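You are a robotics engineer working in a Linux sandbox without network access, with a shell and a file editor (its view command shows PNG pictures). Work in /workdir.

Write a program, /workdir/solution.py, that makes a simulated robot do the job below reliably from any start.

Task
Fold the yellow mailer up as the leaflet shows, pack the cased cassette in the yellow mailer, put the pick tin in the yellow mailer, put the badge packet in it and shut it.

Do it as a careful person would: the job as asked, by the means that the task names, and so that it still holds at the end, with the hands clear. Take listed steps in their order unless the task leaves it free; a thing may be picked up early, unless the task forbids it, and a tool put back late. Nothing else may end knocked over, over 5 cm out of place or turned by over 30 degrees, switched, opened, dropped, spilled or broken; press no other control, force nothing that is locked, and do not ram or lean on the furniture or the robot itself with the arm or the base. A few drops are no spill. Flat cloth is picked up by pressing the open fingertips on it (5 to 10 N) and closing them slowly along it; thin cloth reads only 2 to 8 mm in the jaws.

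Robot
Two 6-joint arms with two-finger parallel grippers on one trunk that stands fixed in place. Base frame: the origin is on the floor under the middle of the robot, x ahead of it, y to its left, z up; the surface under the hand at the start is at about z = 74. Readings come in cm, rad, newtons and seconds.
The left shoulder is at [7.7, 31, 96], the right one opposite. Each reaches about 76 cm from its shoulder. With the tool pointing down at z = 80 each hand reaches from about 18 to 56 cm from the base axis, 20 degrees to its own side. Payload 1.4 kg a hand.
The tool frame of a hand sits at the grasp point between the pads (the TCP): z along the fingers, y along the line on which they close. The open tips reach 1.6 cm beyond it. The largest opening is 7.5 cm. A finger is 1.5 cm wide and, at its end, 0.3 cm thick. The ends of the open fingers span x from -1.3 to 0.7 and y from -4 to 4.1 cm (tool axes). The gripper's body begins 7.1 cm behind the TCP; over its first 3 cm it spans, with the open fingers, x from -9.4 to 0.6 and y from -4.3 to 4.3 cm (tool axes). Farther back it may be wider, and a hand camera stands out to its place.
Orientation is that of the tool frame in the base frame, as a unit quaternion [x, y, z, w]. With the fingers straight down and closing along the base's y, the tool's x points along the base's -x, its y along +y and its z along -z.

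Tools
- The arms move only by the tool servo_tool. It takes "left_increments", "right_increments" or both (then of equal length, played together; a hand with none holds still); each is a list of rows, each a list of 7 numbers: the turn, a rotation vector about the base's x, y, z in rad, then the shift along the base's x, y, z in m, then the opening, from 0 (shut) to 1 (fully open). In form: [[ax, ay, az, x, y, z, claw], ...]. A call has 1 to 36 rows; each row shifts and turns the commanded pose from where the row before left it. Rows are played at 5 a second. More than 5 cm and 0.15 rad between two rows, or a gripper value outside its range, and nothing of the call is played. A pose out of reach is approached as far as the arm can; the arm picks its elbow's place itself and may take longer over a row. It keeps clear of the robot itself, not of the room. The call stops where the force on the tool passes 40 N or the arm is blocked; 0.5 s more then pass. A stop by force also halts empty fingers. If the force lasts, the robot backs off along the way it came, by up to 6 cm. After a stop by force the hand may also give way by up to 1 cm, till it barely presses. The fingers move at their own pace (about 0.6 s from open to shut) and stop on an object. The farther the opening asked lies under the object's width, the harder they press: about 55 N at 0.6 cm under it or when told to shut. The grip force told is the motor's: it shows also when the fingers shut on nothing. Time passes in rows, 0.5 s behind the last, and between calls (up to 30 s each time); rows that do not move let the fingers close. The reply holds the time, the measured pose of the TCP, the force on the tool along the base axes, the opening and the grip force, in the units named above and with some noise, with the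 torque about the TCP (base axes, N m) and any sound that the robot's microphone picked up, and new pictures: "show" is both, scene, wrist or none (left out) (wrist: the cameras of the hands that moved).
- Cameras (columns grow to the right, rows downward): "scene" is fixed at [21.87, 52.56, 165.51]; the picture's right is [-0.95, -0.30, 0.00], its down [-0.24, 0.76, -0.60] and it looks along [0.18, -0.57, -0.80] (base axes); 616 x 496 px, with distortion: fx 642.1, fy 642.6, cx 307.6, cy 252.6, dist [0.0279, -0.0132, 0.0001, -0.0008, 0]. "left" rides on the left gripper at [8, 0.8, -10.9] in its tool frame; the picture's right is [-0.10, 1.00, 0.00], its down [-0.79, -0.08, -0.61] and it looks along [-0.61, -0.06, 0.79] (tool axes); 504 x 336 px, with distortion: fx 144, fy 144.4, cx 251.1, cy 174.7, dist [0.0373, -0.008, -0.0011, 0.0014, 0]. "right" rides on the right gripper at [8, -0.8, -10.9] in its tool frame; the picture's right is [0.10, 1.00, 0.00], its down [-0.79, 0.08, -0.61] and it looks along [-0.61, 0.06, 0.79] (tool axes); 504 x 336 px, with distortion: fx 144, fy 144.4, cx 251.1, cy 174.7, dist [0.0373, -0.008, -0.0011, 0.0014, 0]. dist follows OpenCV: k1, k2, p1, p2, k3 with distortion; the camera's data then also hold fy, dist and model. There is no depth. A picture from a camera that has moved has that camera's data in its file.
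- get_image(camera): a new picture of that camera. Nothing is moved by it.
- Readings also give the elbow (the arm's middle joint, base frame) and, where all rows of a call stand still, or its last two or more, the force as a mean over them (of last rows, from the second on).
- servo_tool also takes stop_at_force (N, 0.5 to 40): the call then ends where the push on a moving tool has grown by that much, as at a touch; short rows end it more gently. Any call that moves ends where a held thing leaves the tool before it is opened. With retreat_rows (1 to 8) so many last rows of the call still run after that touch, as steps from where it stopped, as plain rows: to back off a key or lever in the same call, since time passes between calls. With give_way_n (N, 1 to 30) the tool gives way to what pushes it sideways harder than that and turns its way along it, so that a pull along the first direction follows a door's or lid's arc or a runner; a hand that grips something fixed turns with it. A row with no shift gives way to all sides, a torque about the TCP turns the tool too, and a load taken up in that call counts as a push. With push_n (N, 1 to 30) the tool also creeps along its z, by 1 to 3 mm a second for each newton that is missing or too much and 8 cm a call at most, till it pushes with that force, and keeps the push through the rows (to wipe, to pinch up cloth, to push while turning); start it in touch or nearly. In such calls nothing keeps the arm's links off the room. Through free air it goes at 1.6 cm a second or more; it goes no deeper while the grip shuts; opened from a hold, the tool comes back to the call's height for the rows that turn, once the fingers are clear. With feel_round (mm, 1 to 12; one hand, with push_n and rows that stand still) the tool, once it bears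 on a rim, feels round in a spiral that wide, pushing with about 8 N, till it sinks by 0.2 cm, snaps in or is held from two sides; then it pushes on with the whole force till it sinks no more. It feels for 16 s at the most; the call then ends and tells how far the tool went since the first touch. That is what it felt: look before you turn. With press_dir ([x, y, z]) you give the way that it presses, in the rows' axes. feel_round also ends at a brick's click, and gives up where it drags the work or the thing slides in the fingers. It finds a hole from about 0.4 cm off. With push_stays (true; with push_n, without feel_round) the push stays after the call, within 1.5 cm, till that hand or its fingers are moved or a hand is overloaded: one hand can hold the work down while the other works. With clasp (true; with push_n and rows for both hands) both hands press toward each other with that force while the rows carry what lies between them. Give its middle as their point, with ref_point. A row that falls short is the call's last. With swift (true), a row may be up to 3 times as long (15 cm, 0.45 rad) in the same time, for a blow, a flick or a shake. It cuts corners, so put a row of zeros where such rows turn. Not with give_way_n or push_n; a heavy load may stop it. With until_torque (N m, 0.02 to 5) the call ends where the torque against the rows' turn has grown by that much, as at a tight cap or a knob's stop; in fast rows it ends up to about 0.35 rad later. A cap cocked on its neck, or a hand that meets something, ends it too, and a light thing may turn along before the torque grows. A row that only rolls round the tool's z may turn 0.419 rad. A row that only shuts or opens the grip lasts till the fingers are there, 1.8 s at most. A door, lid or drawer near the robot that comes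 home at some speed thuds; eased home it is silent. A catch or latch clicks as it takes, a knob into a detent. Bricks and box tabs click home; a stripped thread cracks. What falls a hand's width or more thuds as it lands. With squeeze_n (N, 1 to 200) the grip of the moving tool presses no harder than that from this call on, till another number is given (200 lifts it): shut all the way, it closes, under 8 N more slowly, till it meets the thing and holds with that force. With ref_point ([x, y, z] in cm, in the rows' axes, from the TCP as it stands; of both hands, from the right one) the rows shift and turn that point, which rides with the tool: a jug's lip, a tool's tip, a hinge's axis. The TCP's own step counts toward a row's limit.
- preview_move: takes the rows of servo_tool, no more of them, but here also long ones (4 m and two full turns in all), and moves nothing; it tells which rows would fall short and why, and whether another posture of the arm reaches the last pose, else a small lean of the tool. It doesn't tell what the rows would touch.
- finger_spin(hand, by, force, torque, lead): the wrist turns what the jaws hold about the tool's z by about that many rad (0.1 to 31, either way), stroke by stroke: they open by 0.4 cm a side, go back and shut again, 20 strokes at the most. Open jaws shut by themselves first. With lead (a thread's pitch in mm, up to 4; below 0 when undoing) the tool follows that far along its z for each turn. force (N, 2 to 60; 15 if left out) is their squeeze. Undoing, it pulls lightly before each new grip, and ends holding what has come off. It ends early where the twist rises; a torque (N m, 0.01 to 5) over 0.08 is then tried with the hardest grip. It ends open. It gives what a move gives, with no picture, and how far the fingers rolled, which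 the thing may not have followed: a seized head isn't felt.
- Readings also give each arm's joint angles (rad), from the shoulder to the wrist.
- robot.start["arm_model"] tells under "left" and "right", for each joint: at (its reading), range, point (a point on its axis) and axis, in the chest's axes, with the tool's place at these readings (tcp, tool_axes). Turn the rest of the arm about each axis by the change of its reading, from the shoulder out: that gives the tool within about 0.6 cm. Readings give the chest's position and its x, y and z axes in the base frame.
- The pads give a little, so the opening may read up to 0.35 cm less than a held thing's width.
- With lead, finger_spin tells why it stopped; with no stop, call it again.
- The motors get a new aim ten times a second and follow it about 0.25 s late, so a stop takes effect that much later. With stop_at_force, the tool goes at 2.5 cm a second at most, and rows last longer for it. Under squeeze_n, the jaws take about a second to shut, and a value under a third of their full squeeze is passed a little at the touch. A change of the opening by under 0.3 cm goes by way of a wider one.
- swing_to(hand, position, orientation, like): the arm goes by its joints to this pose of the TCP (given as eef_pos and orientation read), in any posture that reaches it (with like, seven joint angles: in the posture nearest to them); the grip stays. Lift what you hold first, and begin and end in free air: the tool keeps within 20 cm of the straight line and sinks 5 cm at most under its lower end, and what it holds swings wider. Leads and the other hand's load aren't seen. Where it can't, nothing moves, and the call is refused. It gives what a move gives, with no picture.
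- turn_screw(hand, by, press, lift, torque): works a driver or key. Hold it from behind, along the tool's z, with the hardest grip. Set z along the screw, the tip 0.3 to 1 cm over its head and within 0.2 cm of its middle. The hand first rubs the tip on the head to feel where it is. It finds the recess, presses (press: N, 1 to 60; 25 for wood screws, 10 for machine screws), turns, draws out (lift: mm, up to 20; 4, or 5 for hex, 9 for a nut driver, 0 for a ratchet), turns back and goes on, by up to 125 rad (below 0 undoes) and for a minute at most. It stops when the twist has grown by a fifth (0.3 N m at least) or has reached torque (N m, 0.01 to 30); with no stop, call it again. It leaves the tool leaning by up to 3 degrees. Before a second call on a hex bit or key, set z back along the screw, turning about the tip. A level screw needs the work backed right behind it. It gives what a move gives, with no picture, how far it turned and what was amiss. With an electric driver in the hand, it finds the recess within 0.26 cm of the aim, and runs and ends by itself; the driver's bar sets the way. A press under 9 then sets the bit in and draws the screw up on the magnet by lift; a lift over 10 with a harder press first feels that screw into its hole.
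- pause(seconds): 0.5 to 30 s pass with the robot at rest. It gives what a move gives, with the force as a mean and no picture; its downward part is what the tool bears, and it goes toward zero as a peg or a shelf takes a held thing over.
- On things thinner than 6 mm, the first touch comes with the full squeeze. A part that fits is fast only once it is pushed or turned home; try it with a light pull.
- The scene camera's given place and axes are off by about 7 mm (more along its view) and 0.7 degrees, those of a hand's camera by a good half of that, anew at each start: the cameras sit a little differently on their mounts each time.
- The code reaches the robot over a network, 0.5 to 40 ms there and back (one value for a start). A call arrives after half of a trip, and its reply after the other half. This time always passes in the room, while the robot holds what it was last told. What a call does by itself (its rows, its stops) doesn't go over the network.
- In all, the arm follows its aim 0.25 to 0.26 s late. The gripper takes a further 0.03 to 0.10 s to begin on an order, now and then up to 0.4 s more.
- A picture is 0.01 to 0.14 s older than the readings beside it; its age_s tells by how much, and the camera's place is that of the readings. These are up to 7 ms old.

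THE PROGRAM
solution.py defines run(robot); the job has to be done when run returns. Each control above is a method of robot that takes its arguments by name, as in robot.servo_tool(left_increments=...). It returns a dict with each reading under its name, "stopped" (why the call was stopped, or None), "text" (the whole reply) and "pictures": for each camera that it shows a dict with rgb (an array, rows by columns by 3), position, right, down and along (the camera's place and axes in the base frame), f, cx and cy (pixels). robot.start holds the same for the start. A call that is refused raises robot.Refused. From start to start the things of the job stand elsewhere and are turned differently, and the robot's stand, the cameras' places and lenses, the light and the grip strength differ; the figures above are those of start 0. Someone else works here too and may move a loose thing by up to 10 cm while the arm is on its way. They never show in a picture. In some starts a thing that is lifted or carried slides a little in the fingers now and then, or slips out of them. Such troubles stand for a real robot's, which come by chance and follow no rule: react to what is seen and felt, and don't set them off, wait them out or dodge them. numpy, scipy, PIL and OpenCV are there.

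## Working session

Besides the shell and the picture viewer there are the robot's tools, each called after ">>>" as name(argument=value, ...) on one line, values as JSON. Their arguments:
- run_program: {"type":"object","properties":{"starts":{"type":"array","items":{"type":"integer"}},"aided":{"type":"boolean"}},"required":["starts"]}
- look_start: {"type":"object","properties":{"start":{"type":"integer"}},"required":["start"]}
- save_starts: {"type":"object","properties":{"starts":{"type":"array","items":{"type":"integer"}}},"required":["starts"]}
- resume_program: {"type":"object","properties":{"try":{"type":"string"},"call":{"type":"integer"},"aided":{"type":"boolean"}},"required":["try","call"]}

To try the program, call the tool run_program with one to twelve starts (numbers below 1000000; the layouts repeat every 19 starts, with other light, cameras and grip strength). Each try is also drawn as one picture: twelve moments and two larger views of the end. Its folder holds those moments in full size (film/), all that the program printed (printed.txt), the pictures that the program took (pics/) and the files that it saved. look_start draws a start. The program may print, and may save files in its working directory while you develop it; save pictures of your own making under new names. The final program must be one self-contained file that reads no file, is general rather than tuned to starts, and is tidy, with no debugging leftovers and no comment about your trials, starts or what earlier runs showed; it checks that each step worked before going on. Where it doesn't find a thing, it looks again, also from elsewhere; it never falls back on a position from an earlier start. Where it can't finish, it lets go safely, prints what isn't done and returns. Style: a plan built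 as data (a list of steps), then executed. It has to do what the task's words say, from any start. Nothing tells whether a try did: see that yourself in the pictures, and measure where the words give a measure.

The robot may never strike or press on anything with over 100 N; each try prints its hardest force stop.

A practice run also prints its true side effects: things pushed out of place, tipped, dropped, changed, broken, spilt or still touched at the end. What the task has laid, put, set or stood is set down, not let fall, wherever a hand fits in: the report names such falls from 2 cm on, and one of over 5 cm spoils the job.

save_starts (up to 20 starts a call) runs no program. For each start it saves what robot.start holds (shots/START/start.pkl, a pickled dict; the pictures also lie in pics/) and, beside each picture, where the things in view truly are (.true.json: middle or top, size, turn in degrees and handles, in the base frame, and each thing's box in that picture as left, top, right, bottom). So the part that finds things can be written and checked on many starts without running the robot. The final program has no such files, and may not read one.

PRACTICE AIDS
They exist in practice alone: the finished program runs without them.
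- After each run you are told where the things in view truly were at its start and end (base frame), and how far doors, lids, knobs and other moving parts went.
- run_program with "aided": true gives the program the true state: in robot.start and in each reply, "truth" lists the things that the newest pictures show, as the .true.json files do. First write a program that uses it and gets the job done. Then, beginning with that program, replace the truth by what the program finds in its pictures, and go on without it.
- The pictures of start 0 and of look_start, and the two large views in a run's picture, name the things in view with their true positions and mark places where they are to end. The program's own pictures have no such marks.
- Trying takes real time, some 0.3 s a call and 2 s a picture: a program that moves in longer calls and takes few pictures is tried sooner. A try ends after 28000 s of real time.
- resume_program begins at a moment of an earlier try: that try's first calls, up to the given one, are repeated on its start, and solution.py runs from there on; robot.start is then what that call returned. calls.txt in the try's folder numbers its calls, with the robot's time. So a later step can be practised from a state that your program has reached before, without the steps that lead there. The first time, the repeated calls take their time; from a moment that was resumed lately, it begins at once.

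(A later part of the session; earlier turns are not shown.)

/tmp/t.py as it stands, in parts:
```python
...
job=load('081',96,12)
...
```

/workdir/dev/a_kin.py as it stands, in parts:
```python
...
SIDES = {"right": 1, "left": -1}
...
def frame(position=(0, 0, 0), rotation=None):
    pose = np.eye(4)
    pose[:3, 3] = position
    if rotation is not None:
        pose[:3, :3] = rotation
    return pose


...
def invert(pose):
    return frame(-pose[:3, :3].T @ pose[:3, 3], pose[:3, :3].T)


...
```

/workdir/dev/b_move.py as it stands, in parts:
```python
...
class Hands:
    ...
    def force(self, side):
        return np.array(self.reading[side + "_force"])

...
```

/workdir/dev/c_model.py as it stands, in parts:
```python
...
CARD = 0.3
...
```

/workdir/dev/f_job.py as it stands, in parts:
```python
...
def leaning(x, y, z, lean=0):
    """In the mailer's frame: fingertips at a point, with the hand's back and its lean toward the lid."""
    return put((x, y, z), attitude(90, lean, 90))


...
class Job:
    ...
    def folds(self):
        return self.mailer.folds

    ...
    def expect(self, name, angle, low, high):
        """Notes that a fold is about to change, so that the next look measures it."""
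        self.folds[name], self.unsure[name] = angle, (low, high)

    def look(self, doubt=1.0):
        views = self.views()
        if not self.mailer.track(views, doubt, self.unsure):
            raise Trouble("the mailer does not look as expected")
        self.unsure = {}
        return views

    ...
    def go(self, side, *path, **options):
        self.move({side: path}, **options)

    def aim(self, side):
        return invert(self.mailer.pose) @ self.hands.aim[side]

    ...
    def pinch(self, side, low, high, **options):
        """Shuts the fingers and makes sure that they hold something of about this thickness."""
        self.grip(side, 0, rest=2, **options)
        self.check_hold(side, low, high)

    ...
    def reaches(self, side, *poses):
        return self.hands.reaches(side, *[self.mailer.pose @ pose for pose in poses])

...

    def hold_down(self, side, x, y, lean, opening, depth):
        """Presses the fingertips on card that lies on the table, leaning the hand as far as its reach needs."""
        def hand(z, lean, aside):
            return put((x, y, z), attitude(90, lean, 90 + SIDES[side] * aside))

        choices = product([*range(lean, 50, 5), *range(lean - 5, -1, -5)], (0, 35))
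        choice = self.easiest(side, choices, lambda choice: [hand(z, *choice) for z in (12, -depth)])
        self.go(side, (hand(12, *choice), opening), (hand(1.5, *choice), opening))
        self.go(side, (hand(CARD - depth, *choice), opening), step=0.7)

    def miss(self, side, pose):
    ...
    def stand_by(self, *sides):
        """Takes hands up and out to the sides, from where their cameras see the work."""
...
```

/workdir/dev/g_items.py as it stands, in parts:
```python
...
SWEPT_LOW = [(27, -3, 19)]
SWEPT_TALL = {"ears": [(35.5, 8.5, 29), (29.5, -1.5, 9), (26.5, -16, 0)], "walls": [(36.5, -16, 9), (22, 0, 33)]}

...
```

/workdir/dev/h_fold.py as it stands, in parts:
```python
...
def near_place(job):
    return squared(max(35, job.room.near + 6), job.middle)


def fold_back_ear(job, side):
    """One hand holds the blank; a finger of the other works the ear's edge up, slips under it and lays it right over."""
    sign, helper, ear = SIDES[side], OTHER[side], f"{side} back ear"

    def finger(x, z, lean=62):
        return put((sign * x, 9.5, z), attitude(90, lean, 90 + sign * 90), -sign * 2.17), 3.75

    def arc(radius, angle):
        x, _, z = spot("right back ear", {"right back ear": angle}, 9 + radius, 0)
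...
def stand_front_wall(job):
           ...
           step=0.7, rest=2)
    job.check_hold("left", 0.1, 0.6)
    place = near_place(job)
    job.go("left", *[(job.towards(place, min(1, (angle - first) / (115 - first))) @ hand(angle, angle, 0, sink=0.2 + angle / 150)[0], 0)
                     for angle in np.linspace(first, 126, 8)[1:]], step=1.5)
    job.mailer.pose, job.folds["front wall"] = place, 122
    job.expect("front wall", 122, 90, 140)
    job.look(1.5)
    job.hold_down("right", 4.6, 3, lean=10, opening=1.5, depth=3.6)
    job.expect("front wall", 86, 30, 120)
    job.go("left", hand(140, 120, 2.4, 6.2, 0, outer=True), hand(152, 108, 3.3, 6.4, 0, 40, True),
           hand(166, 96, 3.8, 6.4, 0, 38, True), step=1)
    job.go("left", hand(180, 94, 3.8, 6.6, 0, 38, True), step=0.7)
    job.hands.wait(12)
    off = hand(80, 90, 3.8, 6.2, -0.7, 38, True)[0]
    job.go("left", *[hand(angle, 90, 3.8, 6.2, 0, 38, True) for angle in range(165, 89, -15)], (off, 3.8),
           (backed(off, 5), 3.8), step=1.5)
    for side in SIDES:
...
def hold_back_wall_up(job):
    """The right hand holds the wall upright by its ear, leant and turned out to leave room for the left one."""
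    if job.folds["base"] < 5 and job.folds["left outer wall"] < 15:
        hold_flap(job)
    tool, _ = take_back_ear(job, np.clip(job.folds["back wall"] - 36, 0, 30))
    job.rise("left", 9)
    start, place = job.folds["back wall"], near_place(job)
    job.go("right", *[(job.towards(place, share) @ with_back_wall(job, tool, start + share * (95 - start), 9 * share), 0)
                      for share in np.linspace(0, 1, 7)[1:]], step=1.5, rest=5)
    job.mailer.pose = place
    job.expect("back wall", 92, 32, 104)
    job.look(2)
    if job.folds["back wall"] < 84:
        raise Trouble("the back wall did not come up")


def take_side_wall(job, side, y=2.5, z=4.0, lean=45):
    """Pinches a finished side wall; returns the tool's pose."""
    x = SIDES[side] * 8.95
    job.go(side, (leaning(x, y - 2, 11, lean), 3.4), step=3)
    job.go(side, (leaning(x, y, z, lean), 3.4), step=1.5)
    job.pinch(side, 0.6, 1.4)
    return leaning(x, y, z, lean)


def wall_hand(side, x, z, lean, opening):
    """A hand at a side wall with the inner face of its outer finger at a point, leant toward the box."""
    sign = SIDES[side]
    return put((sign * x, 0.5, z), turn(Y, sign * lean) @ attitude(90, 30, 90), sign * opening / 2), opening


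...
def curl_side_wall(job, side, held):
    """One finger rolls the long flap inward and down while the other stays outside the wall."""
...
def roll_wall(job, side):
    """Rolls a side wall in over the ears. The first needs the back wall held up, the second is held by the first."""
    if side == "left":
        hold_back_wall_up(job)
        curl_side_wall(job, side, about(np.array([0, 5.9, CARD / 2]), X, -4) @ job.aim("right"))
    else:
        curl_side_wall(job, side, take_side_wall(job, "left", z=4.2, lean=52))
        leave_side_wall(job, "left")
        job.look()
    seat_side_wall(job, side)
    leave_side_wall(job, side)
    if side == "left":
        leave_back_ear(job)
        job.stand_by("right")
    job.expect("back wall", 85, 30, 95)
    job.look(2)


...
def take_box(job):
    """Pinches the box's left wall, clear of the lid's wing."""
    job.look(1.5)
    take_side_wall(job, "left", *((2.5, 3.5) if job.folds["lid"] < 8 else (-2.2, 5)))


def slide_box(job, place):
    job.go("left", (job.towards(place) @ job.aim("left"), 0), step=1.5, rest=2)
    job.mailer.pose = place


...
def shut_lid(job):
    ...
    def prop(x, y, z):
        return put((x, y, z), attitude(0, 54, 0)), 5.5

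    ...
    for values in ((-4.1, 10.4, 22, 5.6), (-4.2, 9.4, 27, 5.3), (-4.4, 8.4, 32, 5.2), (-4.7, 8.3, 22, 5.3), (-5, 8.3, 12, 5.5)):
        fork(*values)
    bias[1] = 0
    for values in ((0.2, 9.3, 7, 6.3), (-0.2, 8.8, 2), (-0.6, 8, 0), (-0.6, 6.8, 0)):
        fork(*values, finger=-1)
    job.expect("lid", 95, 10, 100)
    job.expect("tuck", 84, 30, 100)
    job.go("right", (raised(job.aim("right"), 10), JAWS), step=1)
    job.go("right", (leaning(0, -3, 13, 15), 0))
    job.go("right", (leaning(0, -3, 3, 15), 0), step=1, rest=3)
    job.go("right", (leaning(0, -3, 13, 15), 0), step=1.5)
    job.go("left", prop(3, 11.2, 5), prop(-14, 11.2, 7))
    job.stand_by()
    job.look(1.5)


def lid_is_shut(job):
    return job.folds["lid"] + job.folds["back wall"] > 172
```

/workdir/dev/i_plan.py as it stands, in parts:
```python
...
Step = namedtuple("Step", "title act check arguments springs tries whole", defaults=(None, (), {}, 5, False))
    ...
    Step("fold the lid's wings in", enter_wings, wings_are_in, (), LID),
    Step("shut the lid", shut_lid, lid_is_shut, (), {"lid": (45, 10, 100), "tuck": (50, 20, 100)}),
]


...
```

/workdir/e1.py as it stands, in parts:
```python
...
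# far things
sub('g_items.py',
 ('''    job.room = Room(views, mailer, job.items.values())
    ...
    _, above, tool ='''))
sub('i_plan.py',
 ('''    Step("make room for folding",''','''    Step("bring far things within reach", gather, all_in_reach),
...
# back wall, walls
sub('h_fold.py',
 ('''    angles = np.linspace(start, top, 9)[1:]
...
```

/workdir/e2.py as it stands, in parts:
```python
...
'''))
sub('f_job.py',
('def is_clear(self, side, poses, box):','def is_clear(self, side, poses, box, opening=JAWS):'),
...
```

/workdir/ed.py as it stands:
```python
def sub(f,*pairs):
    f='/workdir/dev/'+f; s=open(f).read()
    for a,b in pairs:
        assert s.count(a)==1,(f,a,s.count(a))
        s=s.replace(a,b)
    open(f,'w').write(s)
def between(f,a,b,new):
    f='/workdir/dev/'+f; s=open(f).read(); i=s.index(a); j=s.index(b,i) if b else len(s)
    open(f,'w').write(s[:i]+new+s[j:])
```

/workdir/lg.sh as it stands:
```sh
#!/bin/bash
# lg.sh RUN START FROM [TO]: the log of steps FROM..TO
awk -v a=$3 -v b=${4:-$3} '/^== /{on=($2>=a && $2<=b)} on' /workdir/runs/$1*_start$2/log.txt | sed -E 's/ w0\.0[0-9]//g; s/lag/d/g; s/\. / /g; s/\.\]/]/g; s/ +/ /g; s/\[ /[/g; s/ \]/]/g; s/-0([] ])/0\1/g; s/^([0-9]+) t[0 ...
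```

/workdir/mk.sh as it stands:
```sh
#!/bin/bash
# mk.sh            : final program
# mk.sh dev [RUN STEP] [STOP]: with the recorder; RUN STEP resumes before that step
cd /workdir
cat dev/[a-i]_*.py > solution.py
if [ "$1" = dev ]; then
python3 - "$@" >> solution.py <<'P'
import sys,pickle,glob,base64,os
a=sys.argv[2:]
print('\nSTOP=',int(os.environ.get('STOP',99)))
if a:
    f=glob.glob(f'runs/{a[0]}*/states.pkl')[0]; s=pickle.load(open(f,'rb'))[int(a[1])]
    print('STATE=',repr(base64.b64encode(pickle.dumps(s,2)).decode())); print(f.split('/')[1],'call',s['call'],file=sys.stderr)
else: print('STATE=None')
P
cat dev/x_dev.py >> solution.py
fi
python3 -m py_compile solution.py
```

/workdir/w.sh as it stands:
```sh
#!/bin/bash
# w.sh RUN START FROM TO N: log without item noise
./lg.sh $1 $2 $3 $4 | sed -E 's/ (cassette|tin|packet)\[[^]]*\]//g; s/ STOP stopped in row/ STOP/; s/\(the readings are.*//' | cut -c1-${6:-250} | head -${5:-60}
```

```bash
cd /workdir && ./w.sh 088 159 15 16 75 220
```

```text
== 15 roll the left wall in call 334 t 449
335 1555>1025 L[-16.4 -1.9 1.6] d[-0.1 -0.1 -0.1] F[-1 -1 2] w7.49
336 1555>1026 L[-16.4 -1.8 0.4] d[-0.1 -0.2 -1.5] F[0 -2 15] w7.49
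337 1563>965 R[16.3 -0.2 10] d[0.3 0.1 0.4] F[0 0 -3] w7.47
338 1736>1565 R[9.3 8.3 12] d[-0.2 0 0.1] F[2 -3 0] w2.97
 LOOK36 pics..134 ok 0.87/592 0.7s M[36.1 -6.8 74 -90.8] err[1.2 0.3 0.2] 
342 1736>1567 R[9.1 8.3 5.4] d[0 -0.1 -0.2] F[-1 4 1] w2.97
343 1736>1568 R[9 8.3 5.2] d[0 -0.1 -0.1] F[1 -2 0] w0.22
344 1737>965 L[-16.6 -2 7.4] d[0.1 0 0.1] F[2 1 -3] w7.49
345 1856>1739 R[8.7 2 5.1] d[0.1 -0.4 -0.6] F[1 0 4] w0.22 | rbe=83 M[34.1 -6.5 74.4 -88 2]
 LOOK37 pics..137 ok 0.77/557 0.5s M[35.3 -6.1 74.1 -88.5] err[1.2 0.4 -0.5] bw=92(92)
349 1802>1772 R[10.1 2.9 4.7] d[0.1 -0.3 -0.1] F[-1 0 0] w0.22 L[-26.5 0.4 9] d[0 0.1 0] F[1 3 0] | row=8 bw=91 M[33.7 -6.6 75.5 -88 8]
350 1802>1773 L[-22.2 0.8 1.3] d[0.4 -0.2 0.2] F[0 -1 -3]
351 1802>1774 R[9.8 2.9 4.7] d[-0.3 -0.3 -0.1] F[2 1 -2] w0.22 L[-19.6 0.4 4.8] d[0.3 0.1 0.3] F[-3 4 -4] | row=0 low=24 lwt=9 liw=8 M[33.7 -7.1 74.2 -87 0]
352 1802>1775 L[-9.6 0.7 10.8] d[0.4 -0.1 0.1] F[-2 1 -3] | low=83 lwt=6 liw=5
 LOOK38 pics..140 ok 0.80/581 0.5s M[34.6 -6.9 73.9 -86.2] err[1.1 0.3 -0.2] low=84(83)
356 1857>1807 L[-8.5 0.9 8.3] d[-0.2 -0.4 -0.4] F[-2 1 -2] w6.19 | rbe=88 low=90 lwt=38 liw=14 M[33.3 -7.4 74.1 -84 0]
357 1857>1808 L[-7.2 1.2 4.2] d[-1.1 -0.6 -0.7] F[-1 -1 2] w5.66 | lwt=99 liw=34
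358 1862>1822 L[-9.3 1.5 3.7] d[-0.7 -0.9 -0.9] F[7 1 3] w1.72 g6 | lwt=73 liw=107
359 1862>1824 L[-9 1.3 4] d[-0.9 -0.8 -1.2] F[-5 -2 7] w1.41 g44 | lwt=67 liw=113
360 1862>1825 L[-8.8 1.2 3.7] d[-0.1 -0.6 -0.6] F[2 2 3] w0.82 g42 | lwt=60 liw=120
361 1862>1827 L[-8.7 1.1 3.5] d[-0.2 -0.6 -0.4] F[-1 0 2] w1.15 g8 | lwt=69 liw=107
362 1862>1829 L[-8.8 1.6 1.9] d[-0.2 -1.3 -2.8] F[2 2 -2] w1.31 | lwt=81 liw=98 !heard: click, click STOP 8 (left hand): the held thing left the tool; the co
363 274>2230 R[9.3 3.2 5.1] d[0 0 0] F[-1 1 0] w0.22
364 274>2230 L[-8.8 1.7 1.9] d[0 0 0] F[2 0 -1] w1.03 g1
365 1862>1829 R[9.2 3.1 5] d[-0.5 -0.2 -0.1] F[1 1 -2] w0.22 L[-8.7 1.5 1.5] d[-0.3 -1.2 -2.3] F[-2 -2 13] w1.03
366 1862>1829 L[-8.6 1.5 1.5] d[-0.3 -1.4 -3] F[-4 -2 17] w1.03 g2
367 1862>1829 L[-8.6 1.6 1.4] d[-0.3 -1.6 -3.6] F[-5 -5 23] w1.04 g2 | lwt=91 liw=89
368 1862>1829 L[-8.6 1.6 1.3] d[-0.3 -1.8 -4.3] F[-7 -5 27] w1.06 g3
369 1862>1832 L[-9.3 0.5 1.9] d[0.3 0 0.6] F[3 1 -6] w1.06 g3
370 1862>1838 L[-9.1 0.6 2.8] d[0.2 0 0.2] F[0 0 -1] w2.44
371 1863>1848 L[-9 0.4 2.8] d[0.1 0.1 0.2] F[1 0 -1] w3.13
372 1863>1849 L[-9.6 -1.7 9.7] d[0.1 0.2 0.5] F[3 2 -3] w3.13
373 1850>1059 L[-22 0.8 16.5] d[-0.1 0.2 0.3] F[-1 -1 -1] w3.95
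374 1865>1581 R[8.7 3 5.1] d[0 -0.2 -0.1] F[0 0 1] w3.00
375 1865>1582 R[9 -0.5 10.2] d[0 -0.1 -0.1] F[-1 4 -3] w3.00
376 1866>1059 R[19.9 -1.8 17.1] d[0 0.1 0.2] F[1 -1 0] w4.00
 LOOK39 pics..143 ok 0.83/801 0.5s M[34.1 -6.9 73.9 -82.6] err[1.2 0.3 -0.6] bw=89(89)
== 16 roll the right wall in call 379 t 506
380 1859>1751 L[-9.3 0.5 11.2] d[0.3 0.1 -0.2] F[-3 0 0] w3.33
381 1859>1752 L[-9.3 0.4 11] d[0.4 1.9 -6.9] F[-1 0 0] w3.33 !left hand out of reach, row 1 (row 1: the arm would meet the robot's body; short by 1.3 cm
# Trouble (roll the right wall in): the arms fell short with the left hand.
382 2132>2120 R[19.9 -2.8 17] d[0 0 0] F[0 1 0] w5.01
383 2132>2120 L[-9.5 -1.5 17.5] d[0.2 1.8 -6.6] F[0 0 -1] w4.34
384 2124>1059 R[19.9 -2.8 17.1] d[0 0.1 0.1] F[0 0 0] w4.05 L[-21.7 0.5 23.8] d[0.1 1.9 -6.8] F[0 0 -1] w4.04
385 274>2230 R[19.9 -2.8 17.1] d[0 0.1 0.1] F[-1 -1 0] w4.05
386 274>2230 L[-21.8 2.7 17.3] d[0 0 -0.2] F[1 1 2] w4.04
 LOOK40 pics..146 ok 0.83/802 2.3s M[34.1 -6.9 73.8 -82.6] err[1.2 0.3 -0.6] row=0(0) rwt=0(-0) riw=-0(0)
# Not yet done: roll the right wall in.
390 1859>1751 L[-9.2 0.5 11.2] d[0.3 0 -0.1] F[-2 1 1] w3.45
391 1859>1752 L[-9.2 0.5 11.2] d[0.3 1.8 -7] F[-2 0 0] w3.45 !left hand out of reach, row 1 (row 1: the arm would meet the robot's body; short by 1.5 cm
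# Trouble (roll the right wall in): the arms fell short with the left hand.
392 2132>2120 R[20 -2.7 17.2] d[-0.1 -0.1 -0.1] F[0 1 1] w5.04
393 2132>2120 L[-9.5 -1.6 17.7] d[0.3 1.9 -6.7] F[-1 1 0] w4.42
394 2124>1059 R[19.9 -2.7 17.2] d[0 0 0] F[0 0 -1] w4.03 L[-21.7 0.6 23.9] d[0 1.9 -6.8] F[1 0 -1] w3.94
395 274>2230 R[19.9 -2.7 17.2] d[0 0 0] F[0 1 0] w4.03
396 274>2230 L[-21.7 2.7 17.4] d[-0.1 0 -0.2] F[0 -1 3] w3.94
 LOOK41 pics..149 ok 0.84/805 1.9s M[34.1 -6.9 73.8 -82.6] err[1.2 0.3 -0.6] row=0(0) rwt=0(-0) riw=-1(0)
# Not yet done: roll the right wall in.
400 1859>1751 L[-9 0.5 11.2] d[0.1 0.1 -0.1] F[-1 -1 0] w3.39
401 1859>1752 L[-6.4 -0.5 8.4] d[-2.1 2.8 -4.3] F[0 0 2] w3.39 STOP 5 (left hand): the force on the tool passed its lim
402 274>2230 R[19.9 -2.7 17.2] d[0 0 0] F[-1 -1 0] w4.03
403 274>2230 L[-6.3 -0.1 8.4] d[0 0.1 0] F[2 1 0] w3.39
# Trouble (roll the right wall in): the arms stopped in row 5 (left hand): the force on the tool passed its limit at 40 N 
404 2132>2120 R[19.9 -2.7 17.2] d[0 0 0] F[0 2 0] w5.02
405 2132>2120 L[-6.3 -0.1 8.4] d[0 0 0] F[0 0 0] w4.40
406 2124>1059 R[19.9 -2.7 17.2] d[0 0 0] F[-1 0 0] w3.95 L[-21.8 2.5 17.1] d[0 0.1 0.1] F[0 0 0] w3.96
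407 274>2230 R[19.9 -2.7 17.2] d[0 0 0] F[0 0 -1] w3.95
408 274>2230 L[-21.7 2.6 17.1] d[0 0 0] F[0 0 0] w3.96
 LOOK42 pics..152 ok 0.84/808 1.8s M[34.1 -6.9 73.8 -82.7] err[1.2 0.3 -0.7] row=0(0) rwt=0(-0) riw=-1(0)
# Not yet done: roll the right wall in.
412 1859>1751 L[-9.4 0.5 11.1] d[0.4 0 -0.1] F[-1 1 -1] w3.39
413 1859>1752 L[-9.2 0.6 11] d[0.3 1.8 -6.9] F[0 -1 0] w3.39 !left hand out of reach, row 1 (row 1: the arm would meet the robot's body; short by 1.0 cm
# Trouble (roll the right wall in): the arms fell short with the left hand.
414 2132>2120 R[19.9 -2.7 17.2] d[0 0 0] F[1 -1 0] w4.97
```

```bash
cd /workdir && cat dev/x_dev.py; ls runs | tail -14
```

```text
import pickle, base64, sys, time, traceback
np.set_printoptions(precision=1, suppress=True, linewidth=200)
LOG = open('log.txt', 'w')
def log(*a):
    print(*a, file=LOG); LOG.flush()
def short(n):
    return ''.join(w[0] for w in n.split()) if ' ' in n else n
def plain(v):
    if isinstance(v, np.ndarray): return ('nd', v.tolist())
    if isinstance(v, dict): return {k: plain(x) for k, x in v.items()}
    if isinstance(v, np.generic): return v.item()
    if isinstance(v, (list, tuple)): return type(v)(plain(x) for x in v)
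    return v
def unplain(v):
    if isinstance(v, tuple) and len(v) == 2 and v[0] == 'nd': return np.array(v[1])
    if isinstance(v, dict): return {k: unplain(x) for k, x in v.items()}
    if isinstance(v, (list, tuple)): return type(v)(unplain(x) for x in v)
    return v
class Spy:
    def __init__(s, robot):
        s.real, s.start, s.Refused, s.calls, s.pics, s.job = robot, robot.start, robot.Refused, 0, 0, None
        s.truth, s.shown, s.t, s.lastpics, s.looks = {}, {}, 0, {}, []
        s.take(robot.start)
    def take(s, r):
        for t in r.get('truth') or []: s.truth[t['name']] = t
        s.t = r.get('time_s', s.t)
    def angles(s):
        return {k[14:].replace(' flap', ''): t['now'] for k, t in s.truth.items() if 'now' in t and k.startswith('yellow')}
    def pose(s):
        m = s.truth.get('yellow mailer')
        return m and np.array([*m['centre'], m['yaw'], m['tilt']])
    def where(s):
        names = [f for f in traceback.extract_stack()[:-2] if f.name not in ('play', 'move', 'go', 'grip', 'pinch', 'both', 'carry_out', 'run', 'dev_run', '<module>', '<listcomp>', 'moved', 'servo_tool', 'pause') and f.filename == log.__code__.co_filename]
        return '>'.join(f'{f.name[:12]}:{f.lineno}' for f in names[-2:])
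    def moved(s, r, sides):
        s.calls += 1; s.take(r); out = f'{s.calls} t{s.t:.0f} {s.where()}'
        job = s.job
        for h in sides:
            job.hands.reading = r
            tip = carry(invert(job.mailer.pose) @ job.hands.pose(h), [0, 0, 1.6])
            lag = invert(job.mailer.pose)[:3, :3] @ gap(job.hands.read_pose(h), job.hands.command[h])[:3]
            out += f" {h[0].upper()}{tip} lag{lag} F{(invert(job.mailer.pose)[:3,:3]@r[h+'_force']).round().astype(int)} w{r[h+'_gripper_width']:.2f}" + (f" g{r[h+'_grasp_force']:.0f}" if r[h+'_gripper_width']>0.5 and r[h+'_grasp_force']>1 else '')
        out = ' '.join(out.split()).replace('[ ', '[')
        A = s.angles()
        ch = {k: v for k, v in A.items() if abs(v - s.shown.get(k, 0)) > 3}; s.shown.update(ch)
        if ch: out += ' | ' + ' '.join(f'{short(k)}={v:.0f}' for k, v in ch.items())
        p = s.pose()
        if p is not None and (abs(p - s.shown.get('M', 0)) > [0.4, 0.4, 0.4, 2, 3]).any(): s.shown['M'] = p; out += f' M{p}'
        for n in ('cased cassette', 'pick tin', 'badge packet'):
            t = s.truth.get(n)
            if t:
                p = np.array([*t['centre'], t['yaw'], t['tilt']])
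                if (abs(p - s.shown.get(n, 0)) > [0.6, 0.6, 0.6, 5, 5]).any(): s.shown[n] = p; out += f' {n.split()[1]}{p}'
        for line in r['text'].splitlines():
            if 'heard' in line or 'reach' in line: out += ' !' + line.strip().replace('approached as far as the arm can: ','')[:90]
        if r['stopped']: out += ' STOP ' + str(r['stopped'])[:66]
        log(out)
        return r
    def servo_tool(s, **k):
        return s.moved(s.real.servo_tool(**k), [h for h in SIDES if h + '_increments' in k])
    def swing_to(s, **k):
        return s.moved(s.real.swing_to(**k), [k['hand']])
    def preview_move(s, **k):
        r = s.real.preview_move(**k); s.calls += 1; log('   preview', r['text'][:110]); return r
    def pause(s, **k):
        return s.moved(s.real.pause(**k), [])
    def get_image(s, camera):
        r = s.real.get_image(camera=camera); s.calls += 1; s.pics += 1; s.take(r)
        s.lastpics[camera] = s.pics
        return r
def snapshot(job):
    spy = job.robot
    part = lambda o, *skip: {k: v for k, v in vars(o).items() if k not in skip}
    room = job.room and {**part(job.room), 'free': np.packbits(job.room.free).tobytes()}
    return plain(dict(call=spy.calls, truth=spy.truth, start={k: spy.start[k] for k in ('arm_model', 'chest position')},
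                hands=part(job.hands, 'robot', 'arm', 'reading'), mailer=part(job.mailer, 'hands', 'outline'),
                items={n: part(i) for n, i in job.items.items()}, room=room, job=part(job, 'robot', 'hands', 'mailer', 'items', 'room')))
def restore(job, st):
    vars(job.hands).update(st['hands']); vars(job.mailer).update(st['mailer']); vars(job).update(st['job'])
    job.mailer.locked.add('base')
    for n, i in job.items.items(): vars(i).update(st['items'][n])
    if st['room']:
        job.room = Room.__new__(Room); vars(job.room).update(st['room'])
        job.room.free = np.unpackbits(np.frombuffer(st['room']['free'], np.uint8)).reshape(Room.SHAPE) > 0
    for h in SIDES: job.hands.arm[h].error = job.mailer.errors[job.mailer.columns(h)]
_track = Mailer.track
def track(self, views, doubt, ranges):
    spy = self.hands.robot
    rec = dict(pics=dict(spy.lastpics), doubt=doubt, ranges=dict(ranges), call=spy.calls, truth=dict(spy.truth),
               reading={k: v for k, v in self.hands.reading.items() if k.startswith(('left', 'right'))},
               mailer={k: v for k, v in vars(self).items() if k not in ('hands', 'outline')})
    rec = plain(rec); rec['mailer']['locked'] = set(self.locked); t0 = time.process_time()
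    ok = _track(self, views, doubt, ranges)
    spy.looks.append(rec); pickle.dump(spy.looks, open('looks.pkl', 'wb'), 2)
    f, c = self.support(views); A = spy.angles(); p = spy.pose()
    est = np.array([*self.pose[:3, 3], bearing(self.pose)])
    out = f'   LOOK{len(spy.looks)-1} pics..{spy.pics} {"ok" if ok else "FAILED"} {f/max(c,1):.2f}/{c} {time.process_time()-t0:.1f}s M{est}'
    if p is not None: out += f' err{np.r_[est[:2]-p[:2], wrap(est[3]-p[3])]}'
    out += ' ' + ' '.join(f'{short(k)}={v:.0f}' + (f'({A[k]:.0f})' if k in A else '') for k, v in self.folds.items() if k in ranges or abs(v - A.get(k, v)) > 6)
    log(out)
    return ok
Mailer.track = track
_search, _fit = Item.search, Item.fit
DEPTH = [0]
def item_note(self, kind, match, pose):
    spy = SPY[0]; t = spy.truth.get(self.name)
    est = np.array([*pose[:3, 3], bearing(pose)]) if pose is not None else None
    log(f'   {kind} {self.name} pics..{spy.pics} {match:.2f} {est} size{self.size}' + (f" err{np.r_[est[:3]-t['centre'], wrap(est[3]-t['yaw'],180)]}" if t and pose is not None else ''))
def isearch(self, *a, **k):
    DEPTH[0] += 1; m = _search(self, *a, **k); DEPTH[0] -= 1; item_note(self, 'SEARCH', m, self.pose); return m
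def ifit(self, *a, **k):
    r = _fit(self, *a, **k)
    if not DEPTH[0]: item_note(self, 'FIT', *r)
    return r
Item.search, Item.fit = isearch, ifit
SPY = []
_print = print
def print(*a, **k):
    _print(*a, **k)
    if 'file' not in k: log('#', *a)
def run(robot):
    st = STATE and unplain(pickle.loads(base64.b64decode(STATE)))
    spy = Spy(robot); SPY.append(spy)
    if st:
        spy.start.update(st['start']); spy.calls = st['call']; spy.truth = {**st['truth'], **spy.truth}
        spy.shown = spy.angles()
    job = spy.job = Job(spy); states = {}
    if st: restore(job, st)
    for index, step in enumerate(PLAN):
        if st and index < st['index']: continue
        states[index] = {**snapshot(job), 'index': index}; pickle.dump(states, open('states.pkl', 'wb'), 2)
        if index >= STOP: print('stopped before', index, 't', spy.t); return
        log(f'== {index} {step.title} call {spy.calls} t {spy.t:.0f}')
        try: ok = carry_out(job, step)
        except Exception:
            print(traceback.format_exc()[-900:]); return
        if not ok: print('FAILED at', index, step.title, 't', spy.t); return
    print('ALL DONE t', spy.t)
086_start142
087_start142
088_start154
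088_start155
088_start156
088_start157
088_start158
088_start159
088_start160
088_start161
088_start162
088_start163
088_start169
088_start172
```

```bash
cd /workdir && for s in 154 155 156 157 158 159 160 161 162 163 169 172; do echo "--- $s"; ./w.sh 088 $s 12 12 60 200 | grep -A6 -m1 -E '>1026 ' | cut -c1-210; done
```

```text
--- 154
248 1681>1026 R[4.4 3.3 -0.3] d[0.2 -0.3 -3.1] F[1 -2 17] w1.51
249 1683 L[-4.9 -0.1 3.3] d[0 2.1 -1.7] F[-5 -8 8] w3.78 g2 | rfe=-5 lfe=-5 fw=138 bw=32
250 1685 L[-4.8 0.1 2.9] d[-0.1 2.3 -2.8] F[-6 -5 13] w3.82 g3 | rfe=-16 lfe=-16 fw=143
251 1686>286 | rfe=-21 lfe=-21
252 1688 L[-7.9 -5.8 10.2] d[-0.1 -0.1 -0.1] F[2 0 -2] w3.75 | rfe=-9 lfe=-9 fw=86
253 1692>1059 L[-21.2 -3.6 17.3] d[-0.1 0.1 0] F[0 -1 -1] w3.97
 LOOK20 pics..94 ok 0.81/507 3.2s M[37.2 -6.5 74 -90] err[0 0.1 0] fw=84(86) rfe=-7(-9) lfe=-9(-9)
--- 155
205 1681>1026 R[4.4 3.2 0.1] d[0.2 -0.1 -3.4] F[2 -4 18] w1.49
206 1683 L[-5.1 -1.7 4.1] d[0.2 3.6 -2.3] F[-2 -3 3] w3.55 | bw=34 fw=102 M[38.9 -7.1 74.2 -94 0] STOP 9 (right hand): the force on the tool passed its li
207 274>2230 R[4.5 2.9 0.4] d[0 0.1 0] F[0 0 0] w1.55 | fw=83 M[41.8 -7.6 74.2 -96 0]
208 274>2230 L[-4.9 -1.1 3.6] d[0 0.1 -0.1] F[2 3 -1] w3.77
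# Trouble (stand the front wall up): the arms stopped in row 9 (right hand): the force on the tool passed its limit at 40 N 
209 2132>2120 R[4.5 2.9 0.4] d[0 0 0] F[0 0 0] w3.02
210 2132>2123 R[4.7 2.2 4] d[-0.2 0.1 0.3] F[1 0 -1] w3.02
--- 156
239 1681>1026 R[4.2 3.4 0] d[0.4 -0.3 -3.4] F[4 -7 19] w1.53
240 1683 L[-5.2 -0.4 3.3] d[0.2 2.4 -1.6] F[-3 0 7] w3.82 g2 | lfe=-6 rfe=-6 bw=32 fw=138
241 1685 L[-5.1 -0.1 2.8] d[0.1 2.5 -2.6] F[-5 -5 13] w3.85 g3 | lfe=-17 rfe=-17 fw=143
242 1686>286 | lfe=-24 rfe=-24
243 1688 L[-8.1 -5.9 10.1] d[0 0 0] F[1 1 -2] w3.76 | lfe=-10 rfe=-10 fw=86
244 1692>1059 L[-21.3 -3 17.9] d[-0.1 0.3 -0.2] F[0 -2 0] w3.96
 LOOK20 pics..90 ok 0.80/632 3.0s M[36.3 -6.7 74 -90.5] err[-1.2 -0.1 0.5] fw=84(86) rfe=-11(-10) lfe=-9(-10)
--- 157
205 1681>1026 R[4.4 3.2 0] d[0.1 -0.1 -3.3] F[4 -8 19] w1.50
206 1683 L[-5 -0.5 3] d[0 2.5 -1.3] F[-1 3 7] w3.84 g3 | lfe=-6 rfe=-6 fw=138 bw=32
207 1685 L[-4.9 -0.4 2.6] d[-0.1 2.8 -2.3] F[-6 -1 15] w3.92 g4 | lfe=-16 rfe=-16 fw=143
208 1686>286 | lfe=-8 rfe=-8 fw=130 STOP stopped (right hand): the force on the tool passed its limit at 40
209 274>2230 R[4.5 2.9 0.3] d[0 0.1 0.1] F[0 0 1] w1.50 M[37.7 -6.2 74.1 -90 0]
210 274>2230 L[-4.6 -1.7 3.3] d[0 0.5 -0.2] F[0 0 0] w3.80 | fw=122
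211 1686>289 R[4.5 3 0] d[0.1 0 -3.3] F[2 -5 18] w1.50 L[-4.8 -0.2 2.3] d[-0.2 2.6 -2] F[-5 -7 10] w3.85 g4 | lfe=-18 rfe=-18 fw=143
--- 158
234 1681>1026 R[4.6 3 0.2] d[-0.1 0 -3.4] F[3 -5 21] w1.50
235 1683 L[-5.3 -0.4 3.3] d[0.3 2.4 -1.7] F[-1 3 7] w3.88 g3 | rfe=-6 bw=32 fw=138 lfe=-6
236 1685 L[-5 -0.4 2.8] d[0 2.8 -2.7] F[-4 -8 15] w3.84 | rfe=-16 fw=142 lfe=-16
237 1686>286 | rfe=-4 fw=123 lfe=-4 STOP stopped (right hand): the force on the tool passed its limit at 40
238 274>2230 R[4.9 2.8 0.5] d[-0.1 0 0] F[-3 5 -2] w1.50 | fw=109 M[37.5 -4.8 74.2 -92 0]
239 274>2230 L[-5 -1.6 3.4] d[0.1 0.2 0] F[2 2 -1] w3.76 | bw=35 fw=98 M[38.5 -4.8 74.2 -95 0]
240 1686>289 R[4.7 2.9 0.2] d[-0.1 0.2 -3.5] F[5 -6 20] w1.49 L[-4.7 0.2 1.5] d[-0.2 2.2 -1.4] F[-2 -2 7] w3.80 g2 | fw=126
--- 159
250 1681>1026 R[4.3 3.3 0] d[0.2 -0.3 -3.3] F[3 -6 19] w1.52
251 1683 L[-4.9 -1.3 4.1] d[0 3.2 -2.5] F[-1 0 2] w3.55 | bw=32 STOP 8 (right hand): the force on the tool passed its li
252 274>2230 R[4.5 2.8 0.2] d[-0.1 0.2 0.1] F[1 1 1] w1.53 M[35.5 -7.1 74.1 -90 0]
253 274>2230 L[-4.7 -1.5 4.1] d[-0.1 0.5 -0.1] F[-2 -4 1] w3.80 | fw=105 M[36.3 -7.2 74.2 -92 0]
# Trouble (stand the front wall up): the arms stopped in row 8 (right hand): the force on the tool passed its limit at 40 N 
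254 2132>2120 R[4.5 2.8 0.2] d[0 0 0] F[0 1 -1] w3.01 | fw=84 M[38.7 -7.6 74.2 -96 0]
255 2132>2123 R[4.5 2 3.8] d[0 0.1 0.4] F[0 2 -1] w3.01
--- 160
250 1681>1026 R[4.4 3.3 0.4] d[0.2 -0.3 -3.7] F[4 -5 15] w1.51
251 1683 L[-4.9 -0.4 3] d[0 2.4 -1] F[-2 3 8] w3.88 g3 | fw=138 rfe=-6 lfe=-6 bw=30
252 1685 L[-4.8 -0.3 2.4] d[-0.1 2.8 -1.9] F[-4 -1 16] w3.95 g4 | fw=143 rfe=-16 lfe=-16
253 1686>286 | rfe=-22 lfe=-22
254 1688 L[-7.9 -5.9 9.6] d[-0.2 -0.1 0.5] F[1 0 -1] w3.84 | fw=86 rfe=-9 lfe=-9
255 1692>1059 L[-20.9 -3.9 17.2] d[-0.4 -0.2 0.2] F[0 2 1] w3.93
 LOOK24 pics..99 ok 0.85/577 3.4s M[37.9 1.8 74 -91.2] err[-0.9 -0.1 -0.2] fw=83(86) rfe=-8(-9) lfe=-11(-9)
--- 161
212 1681>1026 R[4.2 3.3 0.1] d[0.4 -0.2 -3.4] F[4 -5 21] w1.50
213 1683 L[-4.7 -1.7 3.6] d[-0.2 3.6 -1.9] F[-1 1 1] w3.79 | fw=109 bw=34 M[38.2 -6.7 74.1 -92 0] STOP 9 (right hand): the force on the tool passed its li
214 274>2230 R[4.3 3 0.4] d[0 0.1 0.1] F[2 -3 0] w1.50 | fw=88 M[40.9 -6.9 74.2 -96 0]
215 274>2230 L[-4.9 -1.2 3.4] d[0.1 0 0.1] F[-1 -5 1] w3.78 | fw=84 M[41.4 -7 74.2 -97 0]
# Trouble (stand the front wall up): the arms stopped in row 9 (right hand): the force on the tool passed its limit at 40 N 
216 2132>2120 R[4.3 3 0.4] d[0 0 0] F[-1 0 1] w2.98
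217 2132>2123 R[4.6 2.2 4] d[-0.2 0.1 0.3] F[-1 3 -1] w2.98
--- 162
223 1681>1026 R[4.6 3.3 0.1] d[0 -0.3 -3.4] F[0 1 15] w1.49
224 1683 L[-5 -0.5 3.1] d[0.1 2.5 -1.4] F[-2 0 8] w3.85 g3 | rfe=-6 bw=31 fw=138 lfe=-6
225 1685 L[-4.9 -0.4 2.6] d[0 2.7 -2.4] F[-5 -1 14] w3.85 g3 | rfe=-17 fw=143 lfe=-17
226 1686>286
227 1688 L[-8.4 -6.1 9.8] d[0.3 0.1 0.2] F[2 3 -2] w3.81 | rfe=-8 fw=86 lfe=-8
228 1692>1059 L[-21.4 -2.7 17.4] d[0.2 0.1 0.2] F[0 0 0] w3.98
 LOOK20 pics..87 ok 0.82/507 2.8s M[36.6 1.8 74 -90.5] err[-0.7 -0.3 -0.5] fw=83(86) rfe=-7(-8) lfe=-11(-8)
--- 163
239 1681>1026 R[4.5 3.3 0.2] d[0 -0.3 -3.5] F[4 -5 19] w1.51
240 1683 L[-5 -1.7 4.1] d[0 3.6 -2.4] F[-2 -2 2] w3.58 | fw=111 bw=33 M[36.9 -4.5 74.2 -91 0] STOP 8 (right hand): the force on the tool passed its li
241 274>2230 R[4.7 3 0.4] d[-0.1 0 0.1] F[1 0 1] w1.52 | fw=96 M[39 -4.8 74.1 -95 0]
242 274>2230 L[-4.8 -1.2 3.8] d[-0.1 0.1 0] F[0 2 -1] w3.80
# Trouble (stand the front wall up): the arms stopped in row 8 (right hand): the force on the tool passed its limit at 40 N 
243 2132>2120 R[4.9 3 0.4] d[-0.2 0 0] F[-1 0 1] w3.01
244 2132>2123 R[5 2.2 4] d[-0.2 0.1 0.3] F[-1 2 -2] w3.01 | fw=81 M[40.5 -5 74.2 -98 0]
--- 169
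234 1681>1026 R[4.4 3.3 0] d[0.2 -0.2 -3.3] F[6 -8 16] w1.50
235 1683 L[-5.1 -0.5 3] d[0.2 2.5 -1.2] F[-5 -7 11] w3.84 g2 | lfe=-6 bw=32 rfe=-6 fw=138
236 1685 L[-5 -0.2 2.6] d[0.1 2.6 -2.3] F[-6 -2 14] w3.88 g3 | lfe=-18 rfe=-18 fw=144
237 1686>286 | lfe=-26 rfe=-26
238 1688 L[-8 -6 9.7] d[0 0.1 0.4] F[2 0 -2] w3.78 | lfe=-12 rfe=-12 fw=87
239 1692>1059 L[-21.2 -2.9 17.5] d[-0.2 0.2 0.1] F[-1 1 -2] w3.90
 LOOK23 pics..93 ok 0.82/468 3.3s M[36.5 -0.3 74 -90.4] err[-0.5 0.3 0.6] fw=83(87) rfe=-9(-12) lfe=-7(-12)
--- 172
229 1681>1026 R[4.4 3.3 0] d[0.1 -0.3 -3.2] F[4 -6 13] w1.48
230 1683 L[-4.9 0 3.1] d[0.1 2 -1.3] F[-1 2 8] w3.85 g3 | lfe=-6 rfe=-6 fw=138 bw=32
231 1685 L[-4.9 0.2 2.6] d[0 2.2 -2.2] F[-2 -1 14] w3.84 g3 | lfe=-18 rfe=-18 fw=144
232 1686>286 | lfe=-23 rfe=-23
233 1688 L[-8.2 -5.9 9.7] d[0.2 0 0.4] F[2 0 -1] w3.80 | lfe=-10 rfe=-10 fw=86
234 1692>1059 L[-21 -4.2 17.1] d[-0.1 0 0.2] F[0 0 -2] w3.96
 LOOK23 pics..93 ok 0.78/570 3.1s M[38 2 74 -90.5] err[0 -0.1 0.5] fw=70(86) rfe=7(-10) lfe=-1(-10)
```

```bash
cd /workdir && ls runs/088_start155; sed -n 200,210p runs/088_start155/calls.txt | cut -c1-400; cat runs/088_start155/printed.txt | cut -c1-400 | head -20
```

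```text
calls.txt
film.png
log.txt
looks.pkl
printed.txt
solution.py
states.pkl
200 292.1 s servo_tool
201 292.1 s get_image
202 292.2 s get_image
203 292.3 s get_image
204 294.9 s servo_tool
205 296.8 s servo_tool
206 299.4 s servo_tool
207 300.6 s swing_to
208 301.4 s swing_to
209 302.6 s servo_tool
210 303.7 s servo_tool
Trouble (stand the front wall up): the arms stopped in row 9 (right hand): the force on the tool passed its limit at 40 N (the readings are from after the stop); the commanded pose is now the measured one.
Not yet done: stand the front wall up.
Trouble (shut the lid): the arms fell short with the right hand.
ALL DONE t 725.2
```

```bash
cd /workdir && cat > /tmp/e.py <<'E'
exec(open('/workdir/ed.py').read())
sub('x_dev.py', ("""        out = ' '.join(out.split()).replace('[ ', '[')
""", """        for h in SIDES:
            if h not in sides and np.linalg.norm(r[h + '_force']) > 12: out += f" ({h[0]}F{(invert(job.mailer.pose)[:3,:3]@r[h+'_force']).round().astype(int)})"
        out = ' '.join(out.split()).replace('[ ', '[')
"""))
sub('h_fold.py',
("""def fold_back_ear(job, side):""", """def wall_place(job):
    return frame(1.5 * X) @ near_place(job)


def fold_back_ear(job, side):"""),
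("""    start, place = job.folds["back wall"], near_place(job)
""", """    start, place = job.folds["back wall"], wall_place(job)
"""),
("""        curl_side_wall(job, side, take_side_wall(job, "left", z=4.2, lean=52))
""", """        take_left_wall(job, z=4.2, lean=52)
        slide_box(job, wall_place(job))
        job.look(1.5)
        curl_side_wall(job, side, job.aim("left"))
"""),
("""    take_side_wall(job, "left", *((2.5, 3.5) if job.folds["lid"] < 8 else (-2.2, 5)))
""", """    take_left_wall(job, *((2.5, 3.5) if job.folds["lid"] < 8 else (-2.2, 5)))
"""),
("""    job.go("right", (leaning(0, -3, 13, 15), 0))
    job.go("right", (leaning(0, -3, 3, 15), 0), step=1, rest=3)
    job.go("right", (leaning(0, -3, 13, 15), 0), step=1.5)
    job.go("left", prop(3, 11.2, 5), prop(-14, 11.2, 7))
    job.stand_by()
    job.look(1.5)
""", """    job.go("left", prop(3, 11.2, 5), prop(-14, 11.2, 7))
    job.stand_by()
    job.look(1.5)


def press_lid(job):
    job.go("right", (leaning(0, -3, 13, 15), 0))
    job.go("right", (leaning(0, -3, 3, 15), 0), step=1, rest=3)
    job.go("right", (leaning(0, -3, 13, 15), 0), step=1.5)
    job.stand_by()
    job.expect("lid", 95, 40, 100)
    job.look(1.5)
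"""),
("""depth=3.6)
    job.expect("front wall", 86""", """depth=3.6, force=12)
    job.expect("front wall", 86"""),
)
between('h_fold.py', 'def take_side_wall', 'def wall_hand', '''def take_left_wall(job, y=2.5, z=4.0, lean=45):
    """The left hand pinches its finished wall, farther back if its camera would come close to the robot."""
    def hand(y, z):
        return leaning(-8.95, y, z, lean)

    y = next((y for y in np.arange(y, 4.5) if job.reaches("left", hand(y - 2, z))), 4.5)
    job.go("left", (hand(y, 11), 3.4), step=3)
    job.go("left", (hand(y, z), 3.4), step=1.5)
    job.pinch("left", 0.6, 1.4)


''')
sub('f_job.py',
("def hold_down(self, side, x, y, lean, opening, depth):", "def hold_down(self, side, x, y, lean, opening, depth, force=None):"),
('''leaning the hand as far as its reach needs."""''', '''leaning the hand as far as its reach needs.
        The hand is sent this deep below the card, or till it presses with the force."""'''),
("""        self.go(side, (hand(CARD - depth, *choice), opening), step=0.7)
""", """        for share in (0.6, 0.7, 0.8, 0.9, 1) if force else [1]:
            self.go(side, (hand(CARD - share * depth, *choice), opening), step=0.7)
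            if force and self.hands.force(side)[2] > force:
                break
"""))
sub('i_plan.py', ("""{"lid": (45, 10, 100), "tuck": (50, 20, 100)}),
""", """{"lid": (45, 10, 100), "tuck": (50, 20, 100)}),
    Step("press the lid home", press_lid, lid_is_shut, (), {"lid": (90, 40, 100)}, 2),
"""))
sub('g_items.py', ('"walls": [(36.5, -16, 9), (22, 0, 33)]', '"walls": [(36.5, -16, 10.5), (22, 0, 33)]'))
E
cat ed.py; python3 /tmp/e.py && grep -n "take_side_wall" dev/[a-i]_*.py; STOP=18 ./mk.sh dev 088_start159 12
```

```text
def sub(f,*pairs):
    f='/workdir/dev/'+f; s=open(f).read()
    for a,b in pairs:
        assert s.count(a)==1,(f,a,s.count(a))
        s=s.replace(a,b)
    open(f,'w').write(s)
def between(f,a,b,new):
    f='/workdir/dev/'+f; s=open(f).read(); i=s.index(a); j=s.index(b,i) if b else len(s)
    open(f,'w').write(s[:i]+new+s[j:])088_start159 call 237
```

>>> resume_program(try="088_start159", call=237, aided=true)

```text
start 159: the program ran to its end; ended at 505 s after 156 calls; force stops 0; side effects: none; picture: runs/089_start159/film.png
truly, at the start (base frame, cm): yellow mailer middle [44.4, -14.5, 74.1], turned -124.0 degrees; cased cassette middle [45.0, -46.0, 77.4], turned -12.0 degrees; yellow mailer inside top [44.7, -14.7, 74.3], turned -124.0 degrees; pick tin middle [44.7, 19.3, 74.8], turned -133.0 degrees; badge packet middle [33.5, 5.5, 74.8], turned -17.0 degrees; yellow mailer right front ear middle [30.1, -18.9, 74.1], turned to -0.0 degrees (shut 90.0, open 0.0); yellow mailer right outer wall middle [37.1, -25.3, 74.1], turned to -0.0 degrees (shut 90.0, open 0.0); yellow mailer right wall top middle [34.9, -28.6, 74.1], turned to 0.0 degrees (shut 90.0, open 0.0); yellow mailer right inner wall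 middle [32.7, -31.8, 74.1], turned to 0.0 degrees (shut 90.0, open 0.0); yellow mailer left front ear middle [43.2, 0.4, 74.1], turned to -0.0 degrees (shut 90.0, open 0.0); yellow mailer front wall middle [36.5, -9.2, 74.1], turned to -0.0 degrees (shut 90.0, open 0.0); yellow mailer right back ear middle [45.6, -29.4, 74.1], turned to 0.0 degrees (shut 90.0, open 0.0); yellow mailer back wall middle [52.3, -19.9, 74.1], turned to -0.0 degrees (shut 90.0, open 0.0); yellow mailer left outer wall middle [51.7, -3.8, 74.1], turned to -0.0 degrees (shut 90.0, open 0.0); yellow mailer left wall top middle [54.0, -0.5, 74.1], turned to 0.0 degrees (shut 90.0, open 0.0); yellow mailer left inner wall middle [56.2, 2.8, 74.1], turned to 0.0 degrees (shut 90.0, open 0.0)
truly, at the end (base frame, cm): yellow mailer middle [38.2, -3.7, 74.1], turned -90.0 degrees; cased cassette middle [45.0, -46.0, 77.4], turned -12.0 degrees; yellow mailer inside top [38.6, -3.7, 74.3], turned -90.0 degrees; pick tin middle [31.2, 25.2, 74.8], turned -179.0 degrees; badge packet middle [56.2, 21.2, 74.8], turned -60.0 degrees; yellow mailer left lid wing middle [45.0, 7.3, 87.1], turned to -0.1 degrees (shut 90.0, open 0.0); yellow mailer left wall top middle [38.1, 5.3, 81.5], turned to 87.4 degrees (shut 90.0, open 0.0); yellow mailer right lid wing middle [45.2, -14.6, 87.1], turned to 0.1 degrees (shut 90.0, open 0.0); yellow mailer left front ear middle [34.6, 5.3, 77.9], turned to 89.5 degrees (shut 90.0, open 0.0); yellow mailer right wall top middle [38.2, -12.7, 81.5], turned to 88.9 degrees (shut 90.0, open 0.0); yellow mailer left outer wall middle [38.1, 5.7, 77.8], turned to 89.6 degrees (shut 90.0, open 0.0); yellow mailer left inner wall middle [38.1, 5.0, 77.9], turned to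 92.0 degrees (shut 90.0, open 0.0); yellow mailer right front ear middle [34.7, -12.7, 77.9], turned to 89.5 degrees (shut 90.0, open 0.0); yellow mailer left back ear middle [41.6, 5.4, 77.9], turned to 89.5 degrees (shut 90.0, open 0.0); yellow mailer right outer wall middle [38.2, -13.0, 77.8], turned to 89.6 degrees (shut 90.0, open 0.0); yellow mailer right inner wall middle [38.2, -12.3, 77.9], turned to 90.5 degrees (shut 90.0, open 0.0)
truly, parts that move: yellow mailer right front ear turns from 90 (shut) to 0 (open) degrees: -0 at the start, -20.7 to 164.4 on the way, 89.5 at the end; yellow mailer right outer wall turns from 90 (shut) to 0 (open) degrees: -0 at the start, -0.4 to 90.4 on the way, 89.6 at the end; yellow mailer right wall top turns from 90 (shut) to 0 (open) degrees: 0 at the start, -0.2 to 98.2 on the way, 88.9 at the end; yellow mailer right inner wall turns from 90 (shut) to 0 (open) degrees: 0 at the start, -0.1 to 106.4 on the way, 90.5 at the end; yellow mailer left front ear turns from 90 (shut) to 0 (open) degrees: -0 at the start, -20.7 to 164.7 on the way, 89.5 at the end; yellow mailer front wall turns from 90 (shut) to 0 (open) degrees: -0 at the start, -0 to 144.1 on the way, 85.7 at the end; yellow mailer right back ear turns from 90 (shut) to 0 (open) degrees: 0 at the start, 0 to 172 on the way, 89.5 at the end; yellow mailer back wall turns from 90 (shut) to 0 (open) degrees: -0 at the start, -0 to 92.3 on the way, 85.4 at the end
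stopped before 18 t 505.3
```

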